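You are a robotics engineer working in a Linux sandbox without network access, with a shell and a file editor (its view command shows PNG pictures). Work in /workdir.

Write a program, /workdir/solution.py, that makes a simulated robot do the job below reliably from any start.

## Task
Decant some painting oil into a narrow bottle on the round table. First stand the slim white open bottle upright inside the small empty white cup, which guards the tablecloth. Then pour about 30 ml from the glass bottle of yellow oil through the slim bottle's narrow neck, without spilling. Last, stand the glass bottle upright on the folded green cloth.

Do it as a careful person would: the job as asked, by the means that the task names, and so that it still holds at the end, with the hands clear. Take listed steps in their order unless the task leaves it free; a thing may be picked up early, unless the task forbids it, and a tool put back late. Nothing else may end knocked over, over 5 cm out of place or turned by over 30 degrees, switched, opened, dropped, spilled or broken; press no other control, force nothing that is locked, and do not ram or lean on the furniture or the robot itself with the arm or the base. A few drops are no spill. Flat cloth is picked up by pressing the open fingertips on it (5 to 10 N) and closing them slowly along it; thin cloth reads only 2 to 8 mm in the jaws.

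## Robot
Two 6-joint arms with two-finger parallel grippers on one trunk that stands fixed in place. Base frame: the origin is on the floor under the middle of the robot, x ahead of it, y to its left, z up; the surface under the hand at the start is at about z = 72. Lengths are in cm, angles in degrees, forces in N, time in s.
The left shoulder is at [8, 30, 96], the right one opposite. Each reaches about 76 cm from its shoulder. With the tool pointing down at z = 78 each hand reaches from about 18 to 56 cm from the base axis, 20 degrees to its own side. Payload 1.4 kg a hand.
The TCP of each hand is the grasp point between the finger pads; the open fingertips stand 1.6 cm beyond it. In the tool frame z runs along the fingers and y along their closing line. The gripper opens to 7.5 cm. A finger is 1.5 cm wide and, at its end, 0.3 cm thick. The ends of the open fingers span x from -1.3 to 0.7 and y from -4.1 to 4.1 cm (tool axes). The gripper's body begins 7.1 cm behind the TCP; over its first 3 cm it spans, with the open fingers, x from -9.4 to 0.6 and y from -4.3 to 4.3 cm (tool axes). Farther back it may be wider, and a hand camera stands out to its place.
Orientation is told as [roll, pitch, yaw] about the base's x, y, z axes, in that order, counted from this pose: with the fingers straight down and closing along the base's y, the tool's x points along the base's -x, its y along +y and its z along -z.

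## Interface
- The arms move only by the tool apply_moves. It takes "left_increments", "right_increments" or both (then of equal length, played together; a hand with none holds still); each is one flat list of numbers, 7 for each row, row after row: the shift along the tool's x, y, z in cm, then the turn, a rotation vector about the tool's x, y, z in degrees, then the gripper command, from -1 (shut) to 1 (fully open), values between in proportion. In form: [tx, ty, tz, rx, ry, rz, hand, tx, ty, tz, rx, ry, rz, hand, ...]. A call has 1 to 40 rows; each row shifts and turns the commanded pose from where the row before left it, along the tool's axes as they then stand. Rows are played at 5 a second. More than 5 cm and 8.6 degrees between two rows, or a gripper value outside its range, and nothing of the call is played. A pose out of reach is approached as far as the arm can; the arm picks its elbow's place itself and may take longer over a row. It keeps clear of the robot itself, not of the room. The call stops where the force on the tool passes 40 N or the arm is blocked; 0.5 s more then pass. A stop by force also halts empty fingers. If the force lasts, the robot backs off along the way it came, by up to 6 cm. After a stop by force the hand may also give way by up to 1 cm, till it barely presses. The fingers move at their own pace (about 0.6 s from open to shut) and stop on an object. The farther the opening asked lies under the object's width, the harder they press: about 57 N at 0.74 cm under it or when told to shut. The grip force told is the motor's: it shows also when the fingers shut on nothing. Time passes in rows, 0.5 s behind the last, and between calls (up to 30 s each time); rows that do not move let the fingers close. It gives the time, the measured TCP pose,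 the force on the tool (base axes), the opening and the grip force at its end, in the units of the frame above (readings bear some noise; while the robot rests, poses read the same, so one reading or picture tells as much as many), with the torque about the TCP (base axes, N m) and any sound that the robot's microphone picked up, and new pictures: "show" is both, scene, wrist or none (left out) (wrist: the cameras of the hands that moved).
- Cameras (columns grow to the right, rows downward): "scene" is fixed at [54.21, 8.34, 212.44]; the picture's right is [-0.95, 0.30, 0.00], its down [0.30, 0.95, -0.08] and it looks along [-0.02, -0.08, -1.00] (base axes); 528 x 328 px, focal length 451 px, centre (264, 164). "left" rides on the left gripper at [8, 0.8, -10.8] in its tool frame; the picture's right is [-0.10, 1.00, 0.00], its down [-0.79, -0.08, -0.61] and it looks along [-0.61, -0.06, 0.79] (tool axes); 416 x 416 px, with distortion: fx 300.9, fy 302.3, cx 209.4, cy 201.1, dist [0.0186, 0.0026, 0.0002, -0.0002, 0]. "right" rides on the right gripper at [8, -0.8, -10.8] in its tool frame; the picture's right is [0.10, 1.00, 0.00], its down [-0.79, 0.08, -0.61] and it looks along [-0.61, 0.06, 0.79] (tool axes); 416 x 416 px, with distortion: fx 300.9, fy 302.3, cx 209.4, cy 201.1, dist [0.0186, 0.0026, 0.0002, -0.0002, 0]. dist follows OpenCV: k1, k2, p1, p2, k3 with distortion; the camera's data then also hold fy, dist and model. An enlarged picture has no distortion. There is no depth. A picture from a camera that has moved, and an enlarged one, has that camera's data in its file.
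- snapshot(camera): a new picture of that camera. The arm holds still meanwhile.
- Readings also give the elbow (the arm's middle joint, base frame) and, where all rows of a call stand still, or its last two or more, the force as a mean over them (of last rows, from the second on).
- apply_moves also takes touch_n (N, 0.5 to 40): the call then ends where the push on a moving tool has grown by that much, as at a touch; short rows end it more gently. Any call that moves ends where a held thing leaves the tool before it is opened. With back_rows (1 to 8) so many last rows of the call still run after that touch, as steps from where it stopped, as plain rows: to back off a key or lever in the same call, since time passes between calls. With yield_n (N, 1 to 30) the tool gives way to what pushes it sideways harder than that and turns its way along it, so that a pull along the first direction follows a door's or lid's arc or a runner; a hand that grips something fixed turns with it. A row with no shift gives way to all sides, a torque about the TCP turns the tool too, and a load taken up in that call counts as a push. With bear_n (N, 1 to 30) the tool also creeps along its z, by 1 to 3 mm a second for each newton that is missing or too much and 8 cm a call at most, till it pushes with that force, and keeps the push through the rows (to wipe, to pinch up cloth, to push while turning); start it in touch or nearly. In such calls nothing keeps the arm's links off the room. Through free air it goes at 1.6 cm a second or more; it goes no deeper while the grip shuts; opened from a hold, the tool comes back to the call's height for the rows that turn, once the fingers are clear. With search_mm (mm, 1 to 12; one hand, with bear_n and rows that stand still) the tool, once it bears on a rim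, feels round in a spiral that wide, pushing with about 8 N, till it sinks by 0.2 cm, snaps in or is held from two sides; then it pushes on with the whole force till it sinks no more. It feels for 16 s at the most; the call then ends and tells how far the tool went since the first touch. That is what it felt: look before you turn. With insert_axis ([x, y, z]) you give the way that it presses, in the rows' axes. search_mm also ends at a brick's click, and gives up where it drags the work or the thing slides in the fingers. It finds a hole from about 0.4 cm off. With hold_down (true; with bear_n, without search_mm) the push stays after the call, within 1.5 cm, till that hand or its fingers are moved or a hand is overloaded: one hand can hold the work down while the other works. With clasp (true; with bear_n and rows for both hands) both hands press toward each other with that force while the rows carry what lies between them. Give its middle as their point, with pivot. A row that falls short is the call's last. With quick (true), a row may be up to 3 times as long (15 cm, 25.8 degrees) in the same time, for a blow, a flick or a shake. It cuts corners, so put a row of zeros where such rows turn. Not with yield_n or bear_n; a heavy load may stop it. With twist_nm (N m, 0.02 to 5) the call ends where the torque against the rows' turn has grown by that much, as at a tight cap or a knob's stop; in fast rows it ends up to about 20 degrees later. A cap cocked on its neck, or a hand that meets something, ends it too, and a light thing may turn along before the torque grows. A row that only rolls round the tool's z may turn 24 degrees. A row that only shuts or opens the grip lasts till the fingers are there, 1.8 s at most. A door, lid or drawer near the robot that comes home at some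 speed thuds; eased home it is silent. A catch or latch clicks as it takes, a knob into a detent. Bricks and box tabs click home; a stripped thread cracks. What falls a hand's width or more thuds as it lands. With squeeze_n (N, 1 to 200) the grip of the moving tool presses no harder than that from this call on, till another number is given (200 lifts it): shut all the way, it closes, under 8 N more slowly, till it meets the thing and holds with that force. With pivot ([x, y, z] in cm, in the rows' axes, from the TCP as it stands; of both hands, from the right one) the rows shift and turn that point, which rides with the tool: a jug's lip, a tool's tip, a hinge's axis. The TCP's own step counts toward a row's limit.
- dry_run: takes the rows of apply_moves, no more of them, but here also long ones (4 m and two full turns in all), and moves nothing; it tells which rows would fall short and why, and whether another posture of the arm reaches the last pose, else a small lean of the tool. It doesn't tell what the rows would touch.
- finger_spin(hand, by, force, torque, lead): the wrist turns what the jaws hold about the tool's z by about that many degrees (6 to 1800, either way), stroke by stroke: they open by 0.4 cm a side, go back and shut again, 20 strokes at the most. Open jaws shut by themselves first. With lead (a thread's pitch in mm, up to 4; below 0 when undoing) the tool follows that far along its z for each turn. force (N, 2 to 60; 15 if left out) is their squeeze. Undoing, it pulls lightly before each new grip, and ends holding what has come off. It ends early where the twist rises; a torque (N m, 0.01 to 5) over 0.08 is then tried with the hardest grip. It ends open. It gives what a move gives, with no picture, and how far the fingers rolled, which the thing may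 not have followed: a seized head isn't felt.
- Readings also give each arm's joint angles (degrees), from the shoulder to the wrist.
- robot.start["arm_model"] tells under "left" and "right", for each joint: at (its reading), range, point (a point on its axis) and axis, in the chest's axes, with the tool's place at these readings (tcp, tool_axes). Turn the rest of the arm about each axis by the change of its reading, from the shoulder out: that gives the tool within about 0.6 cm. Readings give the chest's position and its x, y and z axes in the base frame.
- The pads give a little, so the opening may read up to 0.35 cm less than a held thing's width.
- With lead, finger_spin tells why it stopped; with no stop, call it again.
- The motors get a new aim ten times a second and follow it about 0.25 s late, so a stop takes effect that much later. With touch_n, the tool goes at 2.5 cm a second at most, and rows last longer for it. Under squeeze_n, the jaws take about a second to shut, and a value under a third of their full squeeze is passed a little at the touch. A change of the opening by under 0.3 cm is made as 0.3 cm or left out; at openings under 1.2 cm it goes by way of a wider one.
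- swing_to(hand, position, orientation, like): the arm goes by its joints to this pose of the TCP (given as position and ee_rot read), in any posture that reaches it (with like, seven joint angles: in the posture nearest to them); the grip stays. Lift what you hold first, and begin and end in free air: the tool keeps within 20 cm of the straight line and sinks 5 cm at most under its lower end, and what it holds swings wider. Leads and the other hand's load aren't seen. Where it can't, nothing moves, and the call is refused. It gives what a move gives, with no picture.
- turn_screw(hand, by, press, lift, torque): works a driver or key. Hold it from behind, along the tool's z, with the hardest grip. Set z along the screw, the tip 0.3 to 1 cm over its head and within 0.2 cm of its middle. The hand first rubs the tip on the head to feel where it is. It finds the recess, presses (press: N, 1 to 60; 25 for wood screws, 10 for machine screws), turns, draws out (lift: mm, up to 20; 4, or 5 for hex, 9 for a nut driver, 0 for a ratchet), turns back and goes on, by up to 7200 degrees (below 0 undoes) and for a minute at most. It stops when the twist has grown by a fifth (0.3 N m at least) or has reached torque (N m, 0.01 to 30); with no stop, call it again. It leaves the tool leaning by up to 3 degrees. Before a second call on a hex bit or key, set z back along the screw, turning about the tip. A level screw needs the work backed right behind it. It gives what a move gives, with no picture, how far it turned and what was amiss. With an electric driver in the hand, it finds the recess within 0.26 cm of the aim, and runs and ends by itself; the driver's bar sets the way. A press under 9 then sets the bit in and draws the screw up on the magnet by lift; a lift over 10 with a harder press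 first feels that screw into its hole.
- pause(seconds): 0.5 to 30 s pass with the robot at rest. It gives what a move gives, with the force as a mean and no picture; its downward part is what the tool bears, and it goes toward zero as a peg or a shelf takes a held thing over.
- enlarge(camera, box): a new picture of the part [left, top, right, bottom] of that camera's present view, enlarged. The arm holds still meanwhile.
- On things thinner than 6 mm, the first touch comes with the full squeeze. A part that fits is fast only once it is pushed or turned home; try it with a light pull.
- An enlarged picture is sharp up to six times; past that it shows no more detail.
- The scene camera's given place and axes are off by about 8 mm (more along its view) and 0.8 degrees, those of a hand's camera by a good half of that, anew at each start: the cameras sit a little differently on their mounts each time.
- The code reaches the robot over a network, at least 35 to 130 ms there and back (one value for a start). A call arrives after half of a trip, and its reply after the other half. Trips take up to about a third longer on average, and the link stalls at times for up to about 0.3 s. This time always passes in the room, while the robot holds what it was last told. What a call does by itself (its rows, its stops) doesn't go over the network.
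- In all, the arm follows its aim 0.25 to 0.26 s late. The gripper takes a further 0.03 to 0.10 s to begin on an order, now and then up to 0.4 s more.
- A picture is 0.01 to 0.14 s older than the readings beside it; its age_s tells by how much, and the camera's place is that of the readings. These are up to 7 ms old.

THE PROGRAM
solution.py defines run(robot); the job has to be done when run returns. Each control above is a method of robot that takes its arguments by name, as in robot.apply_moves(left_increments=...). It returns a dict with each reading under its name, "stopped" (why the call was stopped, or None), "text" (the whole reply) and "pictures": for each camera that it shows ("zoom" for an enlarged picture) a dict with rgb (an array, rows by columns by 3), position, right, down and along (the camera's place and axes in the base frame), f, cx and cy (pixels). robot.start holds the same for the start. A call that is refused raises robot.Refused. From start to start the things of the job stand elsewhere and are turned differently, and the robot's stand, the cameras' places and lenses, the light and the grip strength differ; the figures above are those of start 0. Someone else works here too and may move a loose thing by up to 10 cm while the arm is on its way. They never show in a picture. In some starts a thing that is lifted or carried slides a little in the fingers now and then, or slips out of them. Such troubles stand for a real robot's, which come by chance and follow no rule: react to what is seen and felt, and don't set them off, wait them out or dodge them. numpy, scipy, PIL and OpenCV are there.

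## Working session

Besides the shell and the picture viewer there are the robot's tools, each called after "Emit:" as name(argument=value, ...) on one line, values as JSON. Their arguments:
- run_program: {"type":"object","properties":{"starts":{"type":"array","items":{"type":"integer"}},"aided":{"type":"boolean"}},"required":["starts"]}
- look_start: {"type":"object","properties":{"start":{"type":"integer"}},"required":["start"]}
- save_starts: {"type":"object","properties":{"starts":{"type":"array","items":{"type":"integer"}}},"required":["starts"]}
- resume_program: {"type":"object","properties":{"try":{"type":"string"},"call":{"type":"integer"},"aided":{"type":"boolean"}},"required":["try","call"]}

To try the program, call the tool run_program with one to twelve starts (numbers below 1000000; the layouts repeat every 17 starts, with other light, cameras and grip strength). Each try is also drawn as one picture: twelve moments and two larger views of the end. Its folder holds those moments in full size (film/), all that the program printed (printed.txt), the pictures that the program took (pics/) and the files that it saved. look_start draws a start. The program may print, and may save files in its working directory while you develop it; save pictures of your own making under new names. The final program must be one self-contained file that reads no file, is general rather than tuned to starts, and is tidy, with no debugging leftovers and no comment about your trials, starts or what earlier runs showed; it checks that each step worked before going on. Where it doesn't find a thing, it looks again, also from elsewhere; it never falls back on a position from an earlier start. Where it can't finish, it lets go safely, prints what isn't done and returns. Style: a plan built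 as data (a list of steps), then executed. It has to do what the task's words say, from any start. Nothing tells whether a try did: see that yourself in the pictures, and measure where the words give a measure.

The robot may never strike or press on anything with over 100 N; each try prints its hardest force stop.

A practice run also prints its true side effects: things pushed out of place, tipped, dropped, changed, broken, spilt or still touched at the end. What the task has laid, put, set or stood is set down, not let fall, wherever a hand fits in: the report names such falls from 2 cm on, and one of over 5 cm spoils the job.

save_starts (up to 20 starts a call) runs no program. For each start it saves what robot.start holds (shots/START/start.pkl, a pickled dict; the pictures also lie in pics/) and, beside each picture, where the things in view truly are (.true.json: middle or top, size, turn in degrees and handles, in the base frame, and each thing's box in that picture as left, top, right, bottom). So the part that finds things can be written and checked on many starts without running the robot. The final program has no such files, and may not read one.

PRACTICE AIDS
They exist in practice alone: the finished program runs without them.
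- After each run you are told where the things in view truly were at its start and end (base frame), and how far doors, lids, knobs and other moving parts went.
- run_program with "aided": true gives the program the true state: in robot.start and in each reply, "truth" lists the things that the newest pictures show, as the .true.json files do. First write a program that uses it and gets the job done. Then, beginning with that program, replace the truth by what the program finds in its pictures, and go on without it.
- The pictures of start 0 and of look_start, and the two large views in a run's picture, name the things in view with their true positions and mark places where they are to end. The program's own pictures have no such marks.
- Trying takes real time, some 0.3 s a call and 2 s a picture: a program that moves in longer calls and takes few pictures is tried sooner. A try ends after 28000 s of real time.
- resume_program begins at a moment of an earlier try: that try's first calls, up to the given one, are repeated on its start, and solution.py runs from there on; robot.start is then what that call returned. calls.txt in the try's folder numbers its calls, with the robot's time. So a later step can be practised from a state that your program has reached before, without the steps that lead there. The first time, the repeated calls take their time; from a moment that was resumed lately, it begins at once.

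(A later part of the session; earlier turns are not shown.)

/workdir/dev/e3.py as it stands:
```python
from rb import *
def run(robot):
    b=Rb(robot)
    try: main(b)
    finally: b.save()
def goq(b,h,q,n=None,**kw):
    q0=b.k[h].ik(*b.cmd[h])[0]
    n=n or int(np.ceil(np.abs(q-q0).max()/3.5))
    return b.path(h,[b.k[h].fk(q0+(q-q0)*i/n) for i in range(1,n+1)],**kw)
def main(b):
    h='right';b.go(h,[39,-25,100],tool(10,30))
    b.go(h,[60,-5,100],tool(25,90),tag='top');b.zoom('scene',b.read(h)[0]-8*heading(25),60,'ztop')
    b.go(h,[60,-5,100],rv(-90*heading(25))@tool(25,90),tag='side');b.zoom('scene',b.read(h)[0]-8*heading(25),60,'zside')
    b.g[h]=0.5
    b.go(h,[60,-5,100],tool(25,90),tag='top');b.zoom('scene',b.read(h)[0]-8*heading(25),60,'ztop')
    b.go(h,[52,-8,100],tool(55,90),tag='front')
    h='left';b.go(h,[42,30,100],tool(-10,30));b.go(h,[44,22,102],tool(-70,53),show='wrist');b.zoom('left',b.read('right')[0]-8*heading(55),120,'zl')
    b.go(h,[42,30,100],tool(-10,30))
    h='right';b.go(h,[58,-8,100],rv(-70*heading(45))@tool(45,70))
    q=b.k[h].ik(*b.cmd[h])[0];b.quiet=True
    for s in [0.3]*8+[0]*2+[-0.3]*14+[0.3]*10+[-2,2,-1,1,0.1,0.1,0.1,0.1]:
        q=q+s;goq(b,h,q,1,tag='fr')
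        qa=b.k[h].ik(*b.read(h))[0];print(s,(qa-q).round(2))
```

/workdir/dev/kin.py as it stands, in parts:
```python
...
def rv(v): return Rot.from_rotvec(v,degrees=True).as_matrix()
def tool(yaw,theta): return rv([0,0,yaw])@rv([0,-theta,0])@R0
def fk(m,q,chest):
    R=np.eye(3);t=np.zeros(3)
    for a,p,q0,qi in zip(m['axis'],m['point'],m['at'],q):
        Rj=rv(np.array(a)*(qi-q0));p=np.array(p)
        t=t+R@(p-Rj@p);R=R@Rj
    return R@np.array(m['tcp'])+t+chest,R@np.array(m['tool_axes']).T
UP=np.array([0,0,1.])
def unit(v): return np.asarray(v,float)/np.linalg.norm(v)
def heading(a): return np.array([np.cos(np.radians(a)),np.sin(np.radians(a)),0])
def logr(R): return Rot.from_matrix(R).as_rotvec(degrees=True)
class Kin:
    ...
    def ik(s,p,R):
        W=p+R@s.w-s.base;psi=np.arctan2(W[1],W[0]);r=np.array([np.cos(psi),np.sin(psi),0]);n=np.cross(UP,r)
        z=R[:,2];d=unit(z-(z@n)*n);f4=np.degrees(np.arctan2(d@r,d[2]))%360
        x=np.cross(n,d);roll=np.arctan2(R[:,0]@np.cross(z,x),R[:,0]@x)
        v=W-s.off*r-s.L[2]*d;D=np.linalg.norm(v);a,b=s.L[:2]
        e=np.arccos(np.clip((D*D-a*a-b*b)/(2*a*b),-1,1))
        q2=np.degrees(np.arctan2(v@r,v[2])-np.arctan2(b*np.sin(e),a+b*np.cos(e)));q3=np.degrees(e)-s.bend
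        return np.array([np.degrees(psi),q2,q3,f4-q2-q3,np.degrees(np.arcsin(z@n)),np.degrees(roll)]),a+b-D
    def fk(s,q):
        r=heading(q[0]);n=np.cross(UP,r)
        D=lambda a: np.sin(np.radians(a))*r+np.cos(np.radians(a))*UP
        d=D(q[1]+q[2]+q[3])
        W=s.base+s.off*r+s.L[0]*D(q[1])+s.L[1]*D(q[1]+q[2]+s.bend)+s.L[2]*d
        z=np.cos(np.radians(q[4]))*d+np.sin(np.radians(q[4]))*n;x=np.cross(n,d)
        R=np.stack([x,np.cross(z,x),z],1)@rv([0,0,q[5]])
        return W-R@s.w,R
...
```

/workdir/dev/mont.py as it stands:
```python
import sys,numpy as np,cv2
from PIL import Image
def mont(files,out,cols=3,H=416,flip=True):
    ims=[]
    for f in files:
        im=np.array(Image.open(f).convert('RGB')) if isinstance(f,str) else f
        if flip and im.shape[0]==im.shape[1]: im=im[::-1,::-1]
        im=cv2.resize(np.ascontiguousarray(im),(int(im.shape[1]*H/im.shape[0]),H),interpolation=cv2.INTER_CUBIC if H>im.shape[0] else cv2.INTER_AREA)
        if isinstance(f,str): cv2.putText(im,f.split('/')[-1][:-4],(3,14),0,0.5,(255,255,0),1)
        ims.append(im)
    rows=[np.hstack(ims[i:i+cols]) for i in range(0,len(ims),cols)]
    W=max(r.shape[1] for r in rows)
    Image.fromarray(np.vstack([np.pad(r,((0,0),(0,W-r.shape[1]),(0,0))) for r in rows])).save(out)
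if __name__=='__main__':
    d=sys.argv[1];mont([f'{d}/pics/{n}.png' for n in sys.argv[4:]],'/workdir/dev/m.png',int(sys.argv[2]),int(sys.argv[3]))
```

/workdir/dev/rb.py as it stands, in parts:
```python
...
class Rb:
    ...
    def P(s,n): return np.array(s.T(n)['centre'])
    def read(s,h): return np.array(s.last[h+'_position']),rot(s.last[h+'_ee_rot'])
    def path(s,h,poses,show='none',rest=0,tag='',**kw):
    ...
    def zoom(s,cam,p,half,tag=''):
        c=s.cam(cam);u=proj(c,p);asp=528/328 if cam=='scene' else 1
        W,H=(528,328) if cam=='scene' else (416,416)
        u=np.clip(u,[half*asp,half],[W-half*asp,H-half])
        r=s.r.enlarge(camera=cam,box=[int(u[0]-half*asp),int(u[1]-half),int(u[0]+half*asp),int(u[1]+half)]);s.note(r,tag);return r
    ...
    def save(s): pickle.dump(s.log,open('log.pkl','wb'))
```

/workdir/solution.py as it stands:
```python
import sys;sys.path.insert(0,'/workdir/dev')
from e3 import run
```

View /workdir/dev/m.png

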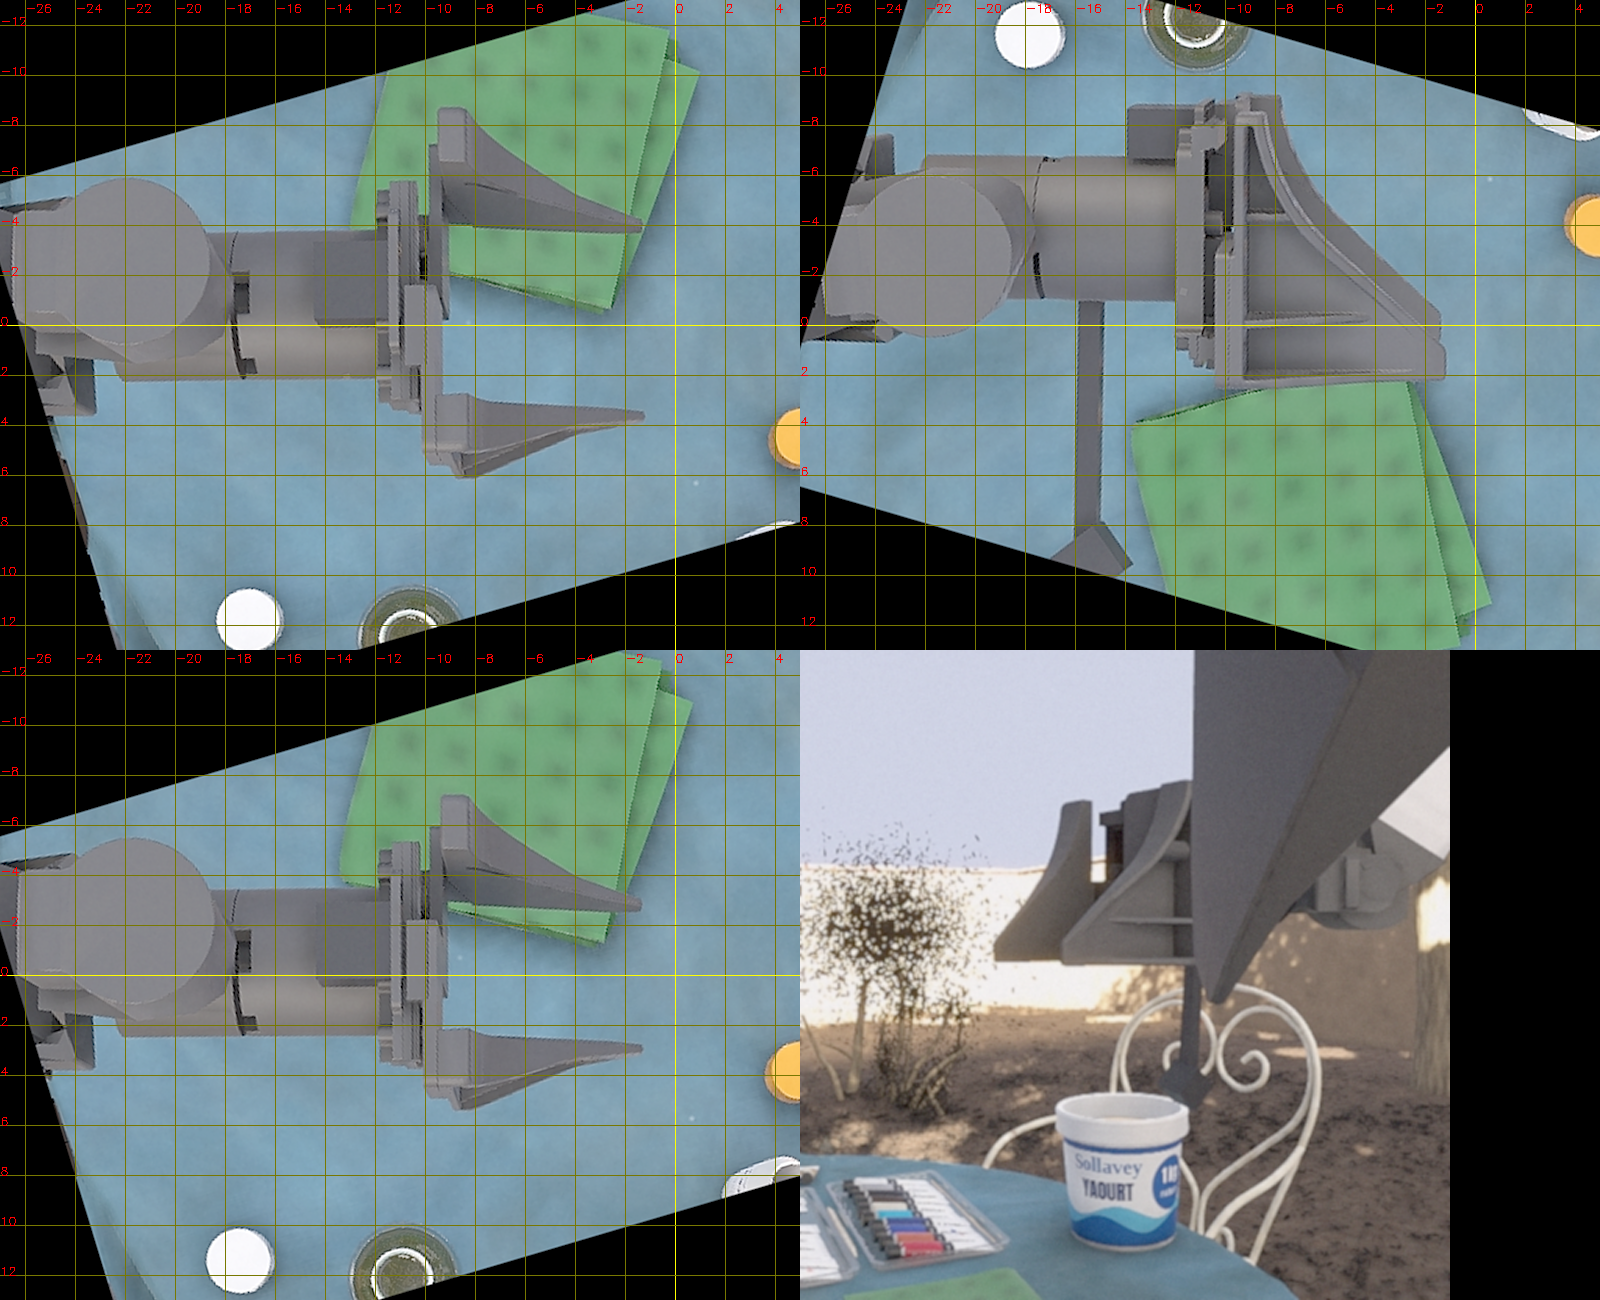

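```bash
cd /workdir/dev; cat >> kin.py <<'E'
LO=np.array([-140,-88,2,-88,-88,-118.]);HI=np.array([140,118,175,88,88,118.])
def margin(k,p,R):
    q,m=k.ik(p,R);return min((q-LO).min(),(HI-q).min(),m*3),q,m
def pourR(phi,sig,t,beta,side):
    """bottle's top toward heading phi; hand on side (+1: left of that heading), raised by sig"""
    a=np.cos(np.radians(t))*UP+np.sin(np.radians(t))*heading(phi)
    l=heading(phi+90*side);o=np.cross(a,heading(phi+90));o=o*np.sign(o[2])
    w=np.cos(np.radians(sig))*l+np.sin(np.radians(sig))*o
    b=np.radians(beta);z=-np.sin(b)*a-np.cos(b)*w;x=np.cos(b)*a-np.sin(b)*w
    return np.stack([x,np.cross(z,x),z],1),a,-o
E
cat > scan.py <<'E'
import pickle,json
from kin import *
np.set_printoptions(suppress=True,linewidth=200,precision=0)
beta=45
for i in range(17):
    s=pickle.load(open(f'../shots/{i}/start.pkl','rb'));k=Kin(s,'right')
    T={t['name'].split()[0]:np.array(t['centre']) for t in json.load(open(f'../shots/{i}/pics/000_scene.true.json'))['things'] if 'centre' in t}
    out=[]
    for n,z in(('linseed',79),('folded',81)):
        ok=[(min(margin(k,np.array([*T[n][:2],z+dz]),tool(y+180,beta-90))[0] for dz in(0,8)),y) for y in range(0,200,2)]
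        g=[y for m,y in ok if m>2];out.append(f'{n} best {max(ok)[0]:.0f}@{max(ok)[1]} range {g[:1]}{g[-1:]}')
    res=[]
    for phi in range(0,360,10):
        for sig in range(-10,61,10):
            ms=[]
            for t in(50,70,90):
                R,a,dn=pourR(phi,sig,t,beta,1);lip=np.array([*T['mixing'][:2],88.6])
                ms.append(margin(k,lip-1.2*dn-7.3*a,R))
            res.append((min(m[0] for m in ms),phi,sig,ms[1][1],ms[1][2]))
    r=max(res,key=lambda r:r[0]);print(i,*out,'pour m %.0f phi %d sig %d'%r[:3],r[3],'%.1f'%r[4])
E
python3 scan.py
```

```text
0 linseed best 10@106 range [102][112] folded best 17@88 range [78][100] pour m 8 phi 150 sig 20 [ 31.  63.  64.  -8. -11.  97.] 4.8
1 linseed best 29@112 range [94][132] folded best 20@86 range [74][100] pour m 5 phi 170 sig 10 [ 34.  71.  55. -15.   4.  96.] 3.4
2 linseed best 29@102 range [84][122] folded best 10@76 range [70][82] pour m 20 phi 150 sig 30 [26. 48. 84. -7. -6. 88.] 9.5
3 linseed best 1@80 range [][] folded best 29@80 range [62][98] pour m 13 phi 160 sig 20 [ 24.  57.  74. -14.   4.  89.] 7.0
4 linseed best 35@98 range [76][122] folded best 11@72 range [66][80] pour m 8 phi 140 sig 20 [ 22.  60.  69. -11. -11.  97.] 6.0
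5 linseed best 4@82 range [80][84] folded best 33@86 range [64][106] pour m 6 phi 160 sig 10 [ 25.  70.  57. -16.   3.  97.] 3.6
6 linseed best 14@106 range [96][116] folded best 14@80 range [72][90] pour m 13 phi 170 sig 10 [ 24.  63.  71. -22.  13.  93.] 6.3
7 linseed best 15@104 range [96][114] folded best 34@84 range [62][108] pour m 4 phi 160 sig 10 [ 26.  72.  53. -14.   2.  97.] 3.1
8 linseed best 12@98 range [92][106] folded best 31@84 range [64][104] pour m 9 phi 170 sig 10 [ 27.  66.  64. -19.  10.  94.] 4.8
9 linseed best 8@86 range [82][90] folded best 9@66 range [62][72] pour m 1 phi 150 sig 10 [ 24.  76.  45. -10.  -6. 100.] 1.9
10 linseed best 18@106 range [96][120] folded best 8@72 range [68][76] pour m -2 phi 150 sig 10 [ 36.  78.  40.  -6. -17. 104.] 1.4
11 linseed best 28@100 range [84][120] folded best 8@70 range [68][76] pour m 13 phi 160 sig 20 [ 25.  58.  73. -13.   4.  89.] 6.9
12 linseed best 24@112 range [96][130] folded best 29@90 range [72][110] pour m 11 phi 170 sig 10 [ 32.  65.  68. -21.   6.  95.] 5.6
13 linseed best 3@84 range [84][86] folded best 33@86 range [64][106] pour m 26 phi 170 sig 20 [ 23.  48.  92. -21.  14.  83.] 11.6
14 linseed best 15@98 range [90][108] folded best 9@78 range [72][84] pour m 11 phi 170 sig 10 [ 26.  65.  67. -21.  12.  93.] 5.6
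15 linseed best 16@100 range [92][112] folded best 13@78 range [72][88] pour m 10 phi 150 sig 20 [ 26.  61.  67. -10.  -6.  94.] 5.6
16 linseed best 13@102 range [94][112] folded best 19@82 range [72][98] pour m -3 phi 150 sig 10 [ 32.  85.  26.   0. -13. 103.] 0.3
```

```bash
cd /workdir/dev; cat > scan.py <<'E'
import pickle,json,sys
from kin import *
np.set_printoptions(suppress=True,linewidth=200,precision=0)
for beta,h in((45,7),(38,7.5),(42,6.5)):
  print(beta,h)
  for i in (0,1,3,5,7,9,10,13,16):
    s=pickle.load(open(f'../shots/{i}/start.pkl','rb'));k=Kin(s,'right')
    T={t['name'].split()[0]:np.array(t['centre']) for t in json.load(open(f'../shots/{i}/pics/000_scene.true.json'))['things'] if 'centre' in t}
    out=[]
    for n,z in(('linseed',72+h),('folded',74+h)):
        ok=[(min(margin(k,np.array([*T[n][:2],z+dz]),tool(y+180,beta-90))[0] for dz in(0,5)),y) for y in range(0,200,1)]
        g=[y for m,y in ok if m>2];out.append(f'{n} best {max(ok)[0]:.0f}@{max(ok)[1]}')
    res=[]
    for phi in range(120,200,5):
        for sig in range(-10,41,5):
            ms=[]
            for t in(63,75,88):
                R,a,dn=pourR(phi,sig,t,beta,1);lip=np.array([*T['mixing'][:2],88.6])
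                ms.append(margin(k,lip-1.2*dn-(14.3-h)*a,R))
            res.append((min(m[0] for m in ms),phi,sig,ms[1][1],ms[1][2]))
    r=max(res,key=lambda r:r[0]);print(i,*out,'pour m %.0f phi %d sig %d'%r[:3],r[3],'%.1f'%r[4])
E
python3 scan.py
```

```text
45 7
0 linseed best 11@107 folded best 18@89 pour m 13 phi 155 sig 15 [ 31.  64.  67. -19.  -8.  94.] 5.4
1 linseed best 30@113 folded best 21@86 pour m 13 phi 155 sig 15 [ 37.  63.  67. -18. -14.  96.] 5.4
3 linseed best 1@80 folded best 29@81 pour m 21 phi 155 sig 20 [ 26.  55.  80. -20.  -4.  88.] 8.4
5 linseed best 5@82 folded best 34@86 pour m 12 phi 145 sig 15 [ 28.  63.  68. -19. -15.  96.] 5.6
7 linseed best 15@104 folded best 38@87 pour m 12 phi 145 sig 15 [ 29.  65.  64. -17. -16.  97.] 4.9
9 linseed best 8@86 folded best 10@66 pour m 8 phi 140 sig 10 [ 27.  71.  56. -18. -19. 100.] 3.4
10 linseed best 20@107 folded best 9@72 pour m 4 phi 150 sig 5 [ 37.  78.  46. -18. -19. 102.] 2.0
13 linseed best 4@85 folded best 35@86 pour m 32 phi 165 sig 25 [ 24.  45.  95. -22.   6.  80.] 12.4
16 linseed best 14@103 folded best 21@83 pour m 3 phi 145 sig 5 [ 33.  80.  41. -16. -21. 103.] 1.5
38 7.5
0 linseed best 11@108 folded best 19@89 pour m 14 phi 145 sig 20 [ 31.  60.  70. -15. -11.  95.] 6.1
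1 linseed best 30@112 folded best 21@86 pour m 14 phi 155 sig 15 [ 35.  63.  68. -20.  -5.  95.] 5.6
3 linseed best 2@82 folded best 30@80 pour m 21 phi 155 sig 20 [ 24.  55.  79. -20.   5.  88.] 8.2
5 linseed best 5@83 folded best 35@85 pour m 13 phi 140 sig 20 [ 27.  61.  68. -14. -12.  95.] 5.7
7 linseed best 16@105 folded best 37@86 pour m 13 phi 145 sig 15 [ 28.  64.  66. -19.  -8.  96.] 5.2
9 linseed best 9@87 folded best 10@67 pour m 9 phi 135 sig 15 [ 26.  68.  58. -14. -15.  99.] 3.8
10 linseed best 20@107 folded best 10@73 pour m 6 phi 145 sig 10 [ 36.  74.  50. -16. -16. 101.] 2.5
13 linseed best 4@86 folded best 35@85 pour m 31 phi 155 sig 30 [ 24.  42.  96. -15.   4.  81.] 12.7
16 linseed best 15@103 folded best 21@83 pour m 5 phi 140 sig 10 [ 33.  76.  46. -14. -18. 102.] 2.0
42 6.5
0 linseed best 11@107 folded best 18@89 pour m 14 phi 145 sig 20 [ 32.  61.  68. -13. -15.  95.] 5.7
1 linseed best 30@112 folded best 21@86 pour m 13 phi 155 sig 15 [ 36.  64.  66. -19. -10.  95.] 5.2
3 linseed best 2@81 folded best 30@80 pour m 20 phi 155 sig 20 [ 24.  56.  78. -20.   1.  88.] 7.9
5 linseed best 5@83 folded best 34@86 pour m 13 phi 145 sig 15 [ 27.  64.  67. -19. -11.  96.] 5.4
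7 linseed best 15@105 folded best 38@86 pour m 12 phi 145 sig 15 [ 28.  65.  63. -17. -12.  96.] 4.8
9 linseed best 9@87 folded best 10@67 pour m 8 phi 140 sig 10 [ 25.  72.  55. -19. -15.  99.] 3.3
10 linseed best 20@107 folded best 10@73 pour m 4 phi 145 sig 10 [ 36.  76.  46. -13. -20. 101.] 2.1
13 linseed best 4@86 folded best 35@86 pour m 30 phi 155 sig 30 [ 25.  43.  95. -16.  -0.  81.] 12.6
16 linseed best 14@103 folded best 21@83 pour m 3 phi 140 sig 10 [ 33.  78.  42. -11. -22. 102.] 1.5
```

```bash
cd /workdir
cat >> dev/rb.py <<'E'

STIFF=np.array([80,80,80,10,10,10.]);FRIC=np.array([.25,.75,.5,.55,.25,.25])
class Rc(Rb):
    def __init__(s,robot):
        super().__init__(robot)
        s.q={h:s.qread(h) for h in s.g};s.mass={h:0 for h in s.g};s.com={h:np.zeros(3) for h in s.g};s.bias={h:np.zeros(6) for h in s.g}
    def qread(s,h): return s.k[h].ik(*s.read(h))[0]
    def sag(s,h,q):
        def z(q):
            p,R=s.k[h].fk(q);return (p+R@s.com[h])[2]/100
        J=np.array([(z(q+d)-z(q-d))/np.radians(1) for d in np.eye(6)*0.5])
        return np.degrees(-9.81*J/STIFF)
    def follow(s,h,qs,**kw):
        prev=s.qread(h);poses=[];sg=np.zeros(6)
        for q in qs:
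            d=q-prev;sg=np.where(abs(d)>0.03,np.sign(d),sg);prev=np.where(abs(d)>0.03,q,prev)
            c=q-s.mass[h]*s.sag(h,q)+FRIC*sg-s.bias[h];poses.append(s.k[h].fk(np.clip(c,LO+.3,HI-.3)))
        full=[];p0,Ra=s.cmd[h]
        for p,R in poses:
            w=logr(Ra.T@R);n=int(max(np.linalg.norm(p-p0)/4.8,np.linalg.norm(w)/8.3))+1
            full+=[(p0+(p-p0)*i/n,Ra@rv(w*i/n)) for i in range(1,n+1)];p0,Ra=p,R
        qu=s.quiet;s.quiet=True;r=s.path(h,full,**kw);s.quiet=qu;s.q[h]=qs[-1]
        s.log[-1].update(hand=h,qdes=qs[-1],sg=sg,qcmd=c,sag=s.sag(h,q),mass=s.mass[h])
        e=s.qread(h)-qs[-1]
        note=[l for l in r['text'].split('\n') if 'reach' in l or 'stopped' in l]
        if not s.quiet: print(len(s.log)-1,kw.get('tag',''),h[0],'t',r['clock'],'err',(s.read(h)[0]-s.k[h].fk(qs[-1])[0]),'q',qs[-1].round(0),'dq',e.round(1),'op',r[h+'_opening'],*note)
        return r
    def line(s,h,p,R,step=2.,ang=5,**kw):
        p0,Ra=s.k[h].fk(s.q[h]);p=np.array(p,float);w=logr(Ra.T@R)
        n=max(1,int(np.ceil(max(np.linalg.norm(p-p0)/step,np.linalg.norm(w)/ang))))
        return s.follow(h,[s.k[h].ik(p0+(p-p0)*i/n,Ra@rv(w*i/n))[0] for i in range(1,n+1)],**kw)
    def joint(s,h,p,R,step=4.,**kw):
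        q0=s.q[h];q=s.k[h].ik(np.array(p,float),R)[0];n=int(np.abs(q-q0).max()/step)+2
        return s.follow(h,[q0+(q-q0)*(1-np.cos(np.pi*i/n))/2 for i in range(1,n+1)],**kw)
def az(b,h,p):
    d=p-b.k[h].base;return np.degrees(np.arctan2(d[1],d[0]))
def tr(b,n):
    t=b.T(n);print('   TRUE',n,t['centre'],t['yaw'],t['tilt'],t['foot_top_z'])
def aim(b,h,eye,target):
    d=unit(target-eye);yaw=np.degrees(np.arctan2(d[1],d[0]));R=tool(yaw,np.degrees(np.arcsin(d[2]))+90-37.7)
    return eye-R@np.array([8,0,-10.8]),R
E
cat > dev/e4.py <<'E'
from rb import *
def run(robot):
    b=Rc(robot)
    try: main(b)
    finally: b.save()
def slim_step(b):
    oil,slim,cup,cloth=[b.P(n) for n in('linseed','empty var','mixing','folded')]
    h='left';yaw=az(b,h,slim);d=heading(yaw);g=np.array([*slim[:2],83.5]);R=tool(yaw,60)
    b.line(h,[42,28,98],tool(-5,30))
    b.line(h,g-8*d+8*UP,R)
    b.line(h,g-8*d,R,show='wrist')
    b.line(h,g,R,step=1.5)
    b.g[h]=-1;b.path(h,[],rest=3,squeeze_n=20,tag='grip');b.mass[h]=0.02
    b.line(h,g+9.5*UP,R,step=1.5,tag='lift')
    yaw=az(b,h,cup);d=heading(yaw);R=tool(yaw,60);g=np.array([*cup[:2],93.])
    b.line(h,g,R,step=1.5,show='both',tag='over');tr(b,'empty')
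    g[:2]+=(cup-b.P('empty'))[:2]
    b.line(h,g-8*UP,R,step=1.5,tag='in')
    b.line(h,g-9.3*UP,R,step=0.3,show='wrist',tag='down');tr(b,'empty')
    b.g[h]=1;b.path(h,[],rest=4,tag='open');b.mass[h]=0
    b.line(h,g-9*d-6*UP,R,show='both');tr(b,'empty')
    b.line(h,g-16*d+4*UP,tool(yaw,45))
BETA=42;H=7.
def oil_pick(b):
    oil=b.P('linseed');h='right';g=np.array([*oil[:2],72+H])
    m,yaw=max((margin(b.k[h],g,tool(y+180,BETA-90))[0],y) for y in range(40,160));R=tool(yaw+180,BETA-90);d=heading(yaw)
    b.line(h,[39,-25,98],tool(10,0))
    b.joint(h,g-9*d+9*UP,R,show='both')
    b.line(h,g-7*d+2*UP,R,show='wrist')
    b.line(h,g,R,step=1.2,show='wrist')
    b.g[h]=-1;b.path(h,[],rest=6,show='wrist',tag='grip');tr(b,'lins')
    p,Rr=b.read(h);b.ax=Rr.T@UP;b.cen=Rr.T@(b.P('lins')-p);print(b.ax,b.cen)
    b.mass[h]=0.3;b.com[h]=b.cen-1.5*b.ax
    b.line(h,g+7*UP,R,step=1.,show='both',tag='lift');tr(b,'lins')
    return g,R
def main(b):
    slim_step(b);mouth=np.array([*b.P('empty')[:2],87.4])
    b.joint('left',*aim(b,'left',mouth+32*heading(125)+5*UP,mouth),show='wrist')
    g,Rg=oil_pick(b);h='right'
    def pose(phi,sig,t,lip):
        R,a,dn=pourR(phi,sig,t,BETA,1);return lip-1.2*dn-7.15*a-R@b.cen,R
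    lip=mouth+1.3*UP
    m,phi,sig=max((min(margin(b.k[h],*pose(phi,sig,t,lip))[0] for t in(60,75,88)),phi,sig) for phi in range(120,180,5) for sig in range(0,30,5));print(m,phi,sig)
    u=heading(phi);lip=lip-0.3*u
    def lipnow():
        p,Rr=b.read(h);a=Rr@b.ax;o=unit(a*(a@UP)-UP);return b.P('lins')+7.15*a+1.2*o
    b.line(h,*pose(phi,sig,45,lip+6*UP-6*heading(az(b,h,lip))),step=1.5,ang=4,show='both');tr(b,'lins')
    b.line(h,*pose(phi,sig,60,lip+2*UP),step=1.,ang=3,show='both');tr(b,'lins')
    corr=lip+2*UP-lipnow();print(corr)
    for t in (62,66,70,72,74,75,76,77,78,79,80,81,82,83,83,83,78,65):
        b.line(h,*pose(phi,sig,t,lip+corr),step=0.5,ang=2,show='wrist',tag=str(t))
        b.zoom('left',mouth+UP,50,tag=str(t));tr(b,'lins');e=lip-lipnow();print('   lip err',e);corr+=0.5*e
        if t==74: b.zoom('scene',mouth,40)
    b.line(h,*pose(phi,sig,45,lip+6*UP-6*heading(az(b,h,lip))),step=1.5,ang=4)
    b.line(h,g+7*UP,Rg,step=1.5,ang=4,show='both');tr(b,'lins')
    b.joint('left',*aim(b,'left',g+25*heading(125)+12*UP,g+7*UP),show='wrist');b.zoom('left',g+7*UP,90)
E
sed -i 's/from e3/from e4/' solution.py
```

```text
(no output)
```

Emit:
run_program(starts=[15], aided=true)

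```text
start 15: the program ran to its end; ended at 77 s after 62 calls; force stops 0; side effects: oil bottle is still touched; picture: runs/005_start15/film.png
truly, at the start (base frame, cm): empty varnish bottle middle [65.5, 15.2, 79.5], turned -127.0 degrees; mixing cup top [61.4, 6.1, 72.4], turned 122.0 degrees; linseed oil bottle middle [49.5, 0.4, 79.1], turned 160.0 degrees; folded cleaning cloth middle [58.4, -16.3, 73.0], turned 169.0 degrees; water tub middle [53.9, -44.8, 78.2], turned -153.0 degrees; white bottle cap middle [37.5, -2.1, 73.1], turned -135.0 degrees; paint tube middle [68.8, -34.4, 72.7], turned 130.0 degrees; mixing cup middle [61.4, 6.1, 75.5], turned 122.0 degrees; paint tube middle [70.3, -36.1, 72.7], turned 130.0 degrees; tube cap middle [72.4, -31.4, 73.1], turned 130.0 degrees; paint tube middle [71.9, -37.9, 72.7], turned 130.0 degrees; narrow white paintbrush middle [76.3, 25.2, 79.2], turned -157.0 degrees; paint tube middle [73.2, -39.8, 72.7], turned 130.0 degrees; red brush pot middle [77.3, 26.7, 77.0], turned -135.0 degrees; wide orange flat paintbrush middle [79.6, 32.3, 83.9], turned -107.0 degrees; paint tube middle [75.0, -41.4, 72.7], turned 130.0 degrees
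truly, at the end (base frame, cm): empty varnish bottle middle [59.8, 7.2, 79.6], turned -133.0 degrees; mixing cup top [61.4, 6.1, 72.4], turned 122.0 degrees; linseed oil bottle middle [47.8, -1.0, 82.7], turned 158.0 degrees; folded cleaning cloth middle [58.4, -16.3, 73.0], turned 169.0 degrees; white bottle cap middle [37.5, -2.1, 73.1], turned -135.0 degrees; mixing cup middle [61.4, 6.1, 75.5], turned 122.0 degrees; orange bottle cap middle [69.3, 1.4, 73.2], turned -135.0 degrees; narrow white paintbrush middle [76.3, 25.2, 79.2], turned -157.0 degrees; dark putty eraser middle [83.1, 11.3, 72.9]; paint tube middle [68.8, -34.4, 72.7], turned 130.0 degrees; red brush pot middle [77.3, 26.7, 77.0], turned -135.0 degrees; wide white paintbrush middle [79.3, 25.3, 79.3], turned -138.0 degrees; paint tube middle [79.4, -24.7, 72.7], turned 131.0 degrees; black round paintbrush middle [81.2, 22.6, 84.4], turned -153.0 degrees; fine round paintbrush middle [81.4, 23.7, 83.2], turned -130.0 degrees; tube cap middle [82.9, -21.7, 73.1], turned 131.0 degrees
truly, parts that move: charcoal box tray slides from 0 (shut) to 82 (open) mm: 0 at the start, 0 to 0 on the way, 0 at the end
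  1.9  4.   0.3 -0.6] op 5.71
   TRUE lins [66.5, 1.0, 85.5] 136.0 73 [80.5, 90.5]
   lip err [0.94 0.64 2.42]
39 78 r t 58.9 err [-1.58 -0.9  -6.1 ] q [ 26.  55.  68. -10. -11.  90.] dq [-0.2  2.5  2.3  3.6  0.3 -0.4] op 5.71
   TRUE lins [66.8, 1.3, 85.1] 139.0 73 [80.2, 90.1]
   lip err [0.62 0.31 2.85]
41 79 r t 60.4 err [-1.02 -0.75 -5.36] q [ 26.  55.  66.  -8. -11.  90.] dq [-0.2  2.7  0.6  4.5  0.3 -0.2] op 5.71
   TRUE lins [67.6, 1.7, 87.3] 137.0 74 [82.5, 92.1]
   lip err [-0.16 -0.09  0.8 ]
43 80 r t 61.6 err [-1.07 -0.87 -6.46] q [ 26.  54.  66.  -8. -12.  89.] dq [-0.3  3.5  1.1  3.7  0.2 -0.4] op 5.71
   TRUE lins [67.4, 1.5, 86.7] 139.0 75 [82.0, 91.4]
   lip err [0.04 0.1  1.52]
45 81 r t 62.7 err [-0.94 -0.77 -6.59] q [ 27.  53.  66.  -8. -12.  88.] dq [-0.3  3.9  0.2  4.7  0.1 -0.2] op 5.71
   TRUE lins [67.7, 1.6, 87.4] 140.0 76 [82.7, 92.0]
   lip err [-0.25 -0.    0.9 ]
47 82 r t 63.8 err [-0.8  -0.73 -6.54] q [ 27.  53.  66.  -8. -13.  87.] dq [-0.3  4.  -0.1  4.8  0.4 -0.3] op 5.71
   TRUE lins [67.7, 1.6, 88.0] 140.0 77 [83.5, 92.5]
   lip err [-0.22  0.03  0.42]
49 83 r t 64.7 err [-0.78 -0.65 -6.7 ] q [ 27.  52.  67.  -9. -13.  86.] dq [-0.3  4.3 -0.5  5.2  0.5 -0.4] op 5.71
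   TRUE lins [67.6, 1.7, 88.1] 141.0 78 [83.7, 92.5]
   lip err [-0.1  -0.05  0.44]
51 83 r t 65.6 err [-0.78 -0.61 -6.66] q [ 27.  52.  67.  -9. -13.  86.] dq [-0.2  4.2 -0.3  4.9  0.3 -0.2] op 5.71
   TRUE lins [67.5, 1.6, 88.4] 140.0 78 [84.0, 92.8]
   lip err [-0.02  0.03  0.14]
53 83 r t 66.5 err [-0.82 -0.66 -6.76] q [ 27.  52.  67.  -9. -13.  86.] dq [-0.3  4.2 -0.   4.8  0.4 -0.2] op 5.71
   TRUE lins [67.5, 1.6, 88.4] 140.0 78 [84.0, 92.8]
   lip err [-0.01  0.04  0.14]
55 78 r t 67.8 err [-0.71 -0.77 -5.59] q [ 26.  52.  65.  -4. -11.  90.] dq [-0.4  3.5 -0.5  5.   0.6 -0.6] op 5.71
   TRUE lins [67.4, 1.9, 89.0] 139.0 73 [84.1, 93.9]
   lip err [ 0.03 -0.28 -1.02]
57 65 r t 69.9 err [-1.07 -1.04 -6.  ] q [ 25.  55.  59.   7.  -5. 100.] dq [-0.4  3.6  0.1  4.5  0.  -1.1] op 5.71
   TRUE lins [66.8, 1.6, 86.9] 140.0 61 [80.9, 93.0]
   lip err [ 0.2   0.01 -0.48]
59  r t 71.8 err [-1.38 -1.29 -5.26] q [ 22.  45.  83.   3.   8. 112.] dq [-0.6  3.8 -0.6  5.5 -0.4 -1.2] op 5.71
60  r t 75.1 err [-1.92 -1.61 -3.46] q [ 18.  58.  67.  47.  47. 101.] dq [-0.8  2.9  0.9  5.3 -1.9 -1.4] op 5.71
   TRUE lins [47.8, -1.0, 82.7] 158.0 9 [75.0, 90.4]
61  l t 77.2 err [ 0.01 -0.12  0.3 ] q [-23.  14. 118.  11. -20.  25.] dq [-0.3 -0.4 -0.1  0.1  0.3 -0.1] op 7.51
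```

```bash
cd /workdir; head -36 runs/005_start15/printed.txt | cut -c1-200; ls runs/005_start15/pics | grep png | tr '\n' ' '
```

```text
1  l t 2.0 err [-0.06 -0.06  0.03] q [ -3.   1. 105.  43.  -1.   2.] dq [-0.1 -0.4  0.4 -0.3  0.1  0.1] op 7.51
2  l t 4.8 err [ 0.06  0.03 -0.05] q [-14.  24. 110. -14.   0.  -0.] dq [-0.   0.2 -0.1 -0.1  0.2 -0. ] op 7.51
3  l t 6.3 err [-0.07  0.03 -0.14] q [-14.  35. 115. -30.   0.  -0.] dq [ 0.   0.1  0.1  0.  -0.   0.1] op 7.51
4  l t 8.1 err [-0.06 -0.06 -0.01] q [-14.  49.  89. -18.   0.  -0.] dq [-0.1 -0.1  0.1  0.1  0.  -0.1] op 7.51
5 grip l t 12.5 err [ 0.   -0.15  0.51] F [-4.3, -0.2, -0.3] q [-14.  49.  89. -17.   0.  -0.] dq [-0.1 -0.7  0.3 -0.1  0.1 -0. ] op 2.93 
6 lift l t 14.5 err [-0.19  0.18 -0.61] q [-14.  39.  82.  -1.   0.  -0.] dq [ 0.1  0.2  0.7 -0.3  0.1  0.1] op 2.93
7 over l t 16.6 err [ 0.02 -0.34 -0.22] q [-23.  37.  86.  -3.   0.  -0.] dq [-0.3  0.5 -0.3 -0.2 -0.1 -0.2] op 2.93
   TRUE empty [61.5, 6.0, 88.7] -137.0 1 [81.2, 96.2]
8 in l t 18.4 err [-0.2   0.16 -0.26] q [-23.  45.  93. -17.  -0.   0.] dq [-0.  -0.1  0.4  0.2  0.3  0.1] op 2.93
9 down l t 20.1 err [-0.02 -0.07  0.14] q [-23.  46.  93. -19.  -0.   0.] dq [-0.  -0.2  0.1 -0.2 -0.1 -0.2] op 2.93
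   TRUE empty [61.4, 6.3, 79.9] -137.0 1 [72.4, 87.5]
10 open l t 21.9 err [ 0.19 -0.07  0.89] F [-1.6, 0.3, 1.6] q [-23.  46.  93. -20.  -0.  -0.] dq [-0.  -0.9 -0.1  0.1  0.1  0. ] op 7.51 
11  l t 23.5 err [-0.03  0.12 -0.13] q [-23.  26. 119. -26.  -0.   0.] dq [ 0.   0.1  0.1  0.   0.3 -0. ] op 7.51
   TRUE empty [61.4, 6.1, 79.9] -137.0 0 [72.4, 87.4]
12  l t 25.5 err [-0.01 -0.06  0.12] q [-23.   8. 107.  20.  -0.   0.] dq [ 0.  -0.1  0.  -0.1 -0.4  0.3] op 7.51
13  l t 28.6 err [ 0.08  0.13 -0.11] q [ -3.  24. 100.  26. -33.  43.] dq [ 0.2  0.6 -0.8  0.8 -0.1  0.3] op 7.51
14  r t 30.4 err [-0.06  0.04  0.19] q [ 9. 24. 76. 80.  0. -1.] dq [ 0.   0.2 -0.7  0.8  0.1 -0.1] op 7.51
15  r t 35.7 err [ 0.26 -0.08  0.09] q [ 8. 59. 59. 65. 48. 85.] dq [-0.1 -0.1 -0.1 -0.6 -0.1 -0.1] op 7.51
16  r t 37.2 err [ 0.2  -0.2  -0.03] q [10. 65. 65. 51. 48. 89.] dq [-0.2  0.4 -1.   0.7 -0.2 -0.4] op 7.51
17  r t 39.2 err [-0.13  0.02 -0.09] q [ 18.  66.  68.  38.  47. 101.] dq [ 0.   0.1  0.1  0.1  0.1 -0.1] op 7.51
18 grip r t 41.2 err [0.26 0.01 0.86] F [-2.0, -0.3, 2.6] q [ 18.  66.  68.  38.  48. 101.] dq [-0.2 -0.6 -0.5  0.7  0.7 -0.4] op 5.71 
   TRUE lins [49.7, 0.5, 79.2] 159.0 1 [72.0, 86.4]
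[ 0.75 -0.   -0.67] [ 0.15  0.35 -0.18]
19 lift r t 43.2 err [ 0.01 -0.08 -0.48] q [ 18.  58.  67.  47.  47. 101.] dq [-0.   0.4  0.2 -0.4 -0.3  0.2] op 5.71
   TRUE lins [49.8, 0.4, 85.5] 159.0 1 [78.2, 92.7]
14.461600641395705 145 20
20  r t 46.6 err [-0.26 -0.06 -0.77] q [ 22.  45.  83.   3.   8. 112.] dq [ 0.   0.4  0.6 -0.2  0.1 -0.4] op 5.71
   TRUE lins [61.2, -0.7, 88.1] 133.0 45 [80.7, 95.4]
21  r t 48.8 err [-0.05 -0.06 -0.07] q [ 25.  59.  66.  -1.  -2. 103.] dq [ 0.  -0.1  0.6 -0.5 -0.2  0.2] op 5.71
   TRUE lins [67.2, 2.1, 86.1] 127.0 60 [79.7, 92.5]
[-0.01 -0.11  2.09]
22 62 r t 49.6 err [ 0.08 -0.02 -0.19] q [ 25.  59.  67.  -3.  -3. 102.] dq [ 0.   0.4 -0.5  0.3 -0.2  0. ] op 5.71
   TRUE lins [67.4, 2.0, 86.1] 127.0 62 [79.9, 92.3]
   lip err [-0.15 -0.08  0.34]
24 66 r t 50.9 err [-0.1  -0.06 -0.68] q [25. 58. 69. -6. -5. 99.] dq [-0.   0.5  0.4 -0.4  0.   0.2] op 5.71
   TRUE lins [67.3, 1.8, 86.2] 125.0 66 [80.3, 92.1]
000_left.png 000_right.png 000_scene.png 003_left.png 009_left.png 009_scene.png 011_left.png 014_left.png 014_scene.png 016_left.png 019_right.png 019_scene.png 020_right.png 021_right.png 022_right.png 024_right.png 024_scene.png 025_right.png 025_scene.png 026_right.png 026_scene.png 027_right.png 028_zoom.png 029_right.png 030_zoom.png 031_right.png 032_zoom.png 033_right.png 034_zoom.png 035_right.png 037_zoom.png 038_zoom.png 039_right.png 040_zoom.png 041_right.png 042_zoom.png 043_right.png 044_zoom.png 045_right.png 046_zoom.png 047_right.png 049_zoom.png 050_right.png 051_zoom.png 052_right.png 053_zoom.png 054_right.png 055_zoom.png 056_right.png 057_zoom.png 058_right.png 060_zoom.png 061_right.png 062_zoom.png 063_right.png 064_zoom.png 065_right.png 066_zoom.png 069_right.png 069_scene.png 070_left.png 071_zoom.png 
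```

```bash
cd /workdir; sed -n 36,56p runs/005_start15/printed.txt | cut -c1-200; python3 -c "
import pickle
L=pickle.load(open('runs/005_start15/log.pkl','rb'))
for i,r in enumerate(L):
    if 22<=i<=40 and 'clock' in r: print(i,r['tag'],r['right_ft_force'],[l for l in r['text'].split('\n') if not l.startswith(('left_','right_','clock','chest'))],[(t['centre'],t['tilt']) for t in r.get('truth') or [] if t['name'].startswith('empty')])
" | cut -c1-400; python3 dev/mont.py runs/005_start15 4 400 019_right 020_right 022_right 026_right 029_right 030_zoom 033_right 034_zoom 063_right 064_zoom 069_right 071_zoom
```

```text
   TRUE lins [67.3, 1.8, 86.2] 125.0 66 [80.3, 92.1]
   lip err [0.06 0.06 0.67]
26 70 r t 52.1 err [-0.15 -0.04 -0.75] q [25. 57. 70. -9. -7. 96.] dq [0.  0.5 0.2 0.1 0.1 0.1] op 5.71
   TRUE lins [67.5, 1.8, 86.9] 124.0 70 [81.4, 92.5]
   lip err [-0.05 -0.    0.46]
28 72 r t 53.0 err [-0.12  0.01 -0.55] q [ 26.  56.  71. -10.  -8.  95.] dq [0.  0.4 0.1 0.1 0.2 0. ] op 5.71
   TRUE lins [67.5, 1.8, 87.5] 121.0 72 [82.2, 92.8]
   lip err [ 0.01 -0.    0.12]
30 74 r t 54.1 err [-0.15  0.04 -0.72] q [ 26.  56.  72. -12.  -9.  93.] dq [ 0.1  0.5  0.3 -0.3 -0.2 -0.2] op 5.71
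   TRUE lins [67.6, 1.8, 87.7] 119.0 74 [82.6, 92.7]
   lip err [-0.07 -0.04  0.21]
33 75 r t 55.0 err [-0.05 -0.3  -0.7 ] q [ 26.  55.  72. -12. -10.  93.] dq [-0.2  0.3  0.5 -0.1  0.  -0.2] op 5.71
   TRUE lins [67.5, 1.7, 87.9] 118.0 75 [82.9, 92.9]
   lip err [0.02 0.03 0.12]
35 76 r t 56.5 err [-0.79 -0.44 -2.68] q [ 26.  55.  73. -13. -10.  92.] dq [-0.1  0.9  0.5  3.1  0.1 -0.4] op 5.71 stopped in row 1 (right hand): the arm was blocked; the commanded pose is now the me
   TRUE lins [66.9, 1.3, 86.4] 128.0 73 [81.3, 91.5]
   lip err [0.57 0.38 1.53]
37 77 r t 57.6 err [-1.42 -0.83 -4.37] q [ 26.  55.  71. -12. -11.  91.] dq [-0.2  1.2  1.9  4.   0.3 -0.6] op 5.71
   TRUE lins [66.5, 1.0, 85.5] 136.0 73 [80.5, 90.5]
   lip err [0.94 0.64 2.42]
39 78 r t 58.9 err [-1.58 -0.9  -6.1 ] q [ 26.  55.  68. -10. -11.  90.] dq [-0.2  2.5  2.3  3.6  0.3 -0.4] op 5.71
22 62 [10.4, 4.6, -4.2] ["right joints allow a turn about the tool's z of: [10.0, -220.0]"] [([61.4, 6.1, 79.9], 0)]
24 66 [7.5, 3.8, -4.5] ["right joints allow a turn about the tool's z of: [10.0, -220.0]"] [([61.4, 6.1, 79.9], 0)]
26 70 [0.3, -0.3, -3.5] ["right joints allow a turn about the tool's z of: [20.0, -210.0]"] [([61.4, 6.1, 79.9], 0)]
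28 72 [7.9, 2.7, -3.9] ["right joints allow a turn about the tool's z of: [20.0, -210.0]"] [([61.4, 6.1, 79.9], 0)]
30 74 [7.2, 2.7, -4.9] ["right joints allow a turn about the tool's z of: [20.0, -210.0]"] [([61.4, 6.1, 79.9], 0)]
33 75 [6.0, 2.6, -4.3] ["right joints allow a turn about the tool's z of: [20.0, -210.0]"] [([61.4, 6.1, 79.9], 0)]
35 76 [0.1, 0.3, -0.2] ["right joints allow a turn about the tool's z of: [20.0, -210.0]", 'stops so far: 1', 'stopped in row 1 (right hand): the arm was blocked; the commanded pose is now the measured one'] [([59.0, 7.6, 79.9], 27)]
37 77 [0.1, 0.2, -3.3] ["right joints allow a turn about the tool's z of: [20.0, -210.0]", 'stops so far: 1'] [([59.8, 7.2, 79.6], 29)]
39 78 [-7.9, -3.8, -1.8] ["right joints allow a turn about the tool's z of: [20.0, -210.0]", 'stops so far: 1'] [([59.8, 7.2, 79.6], 29)]
```

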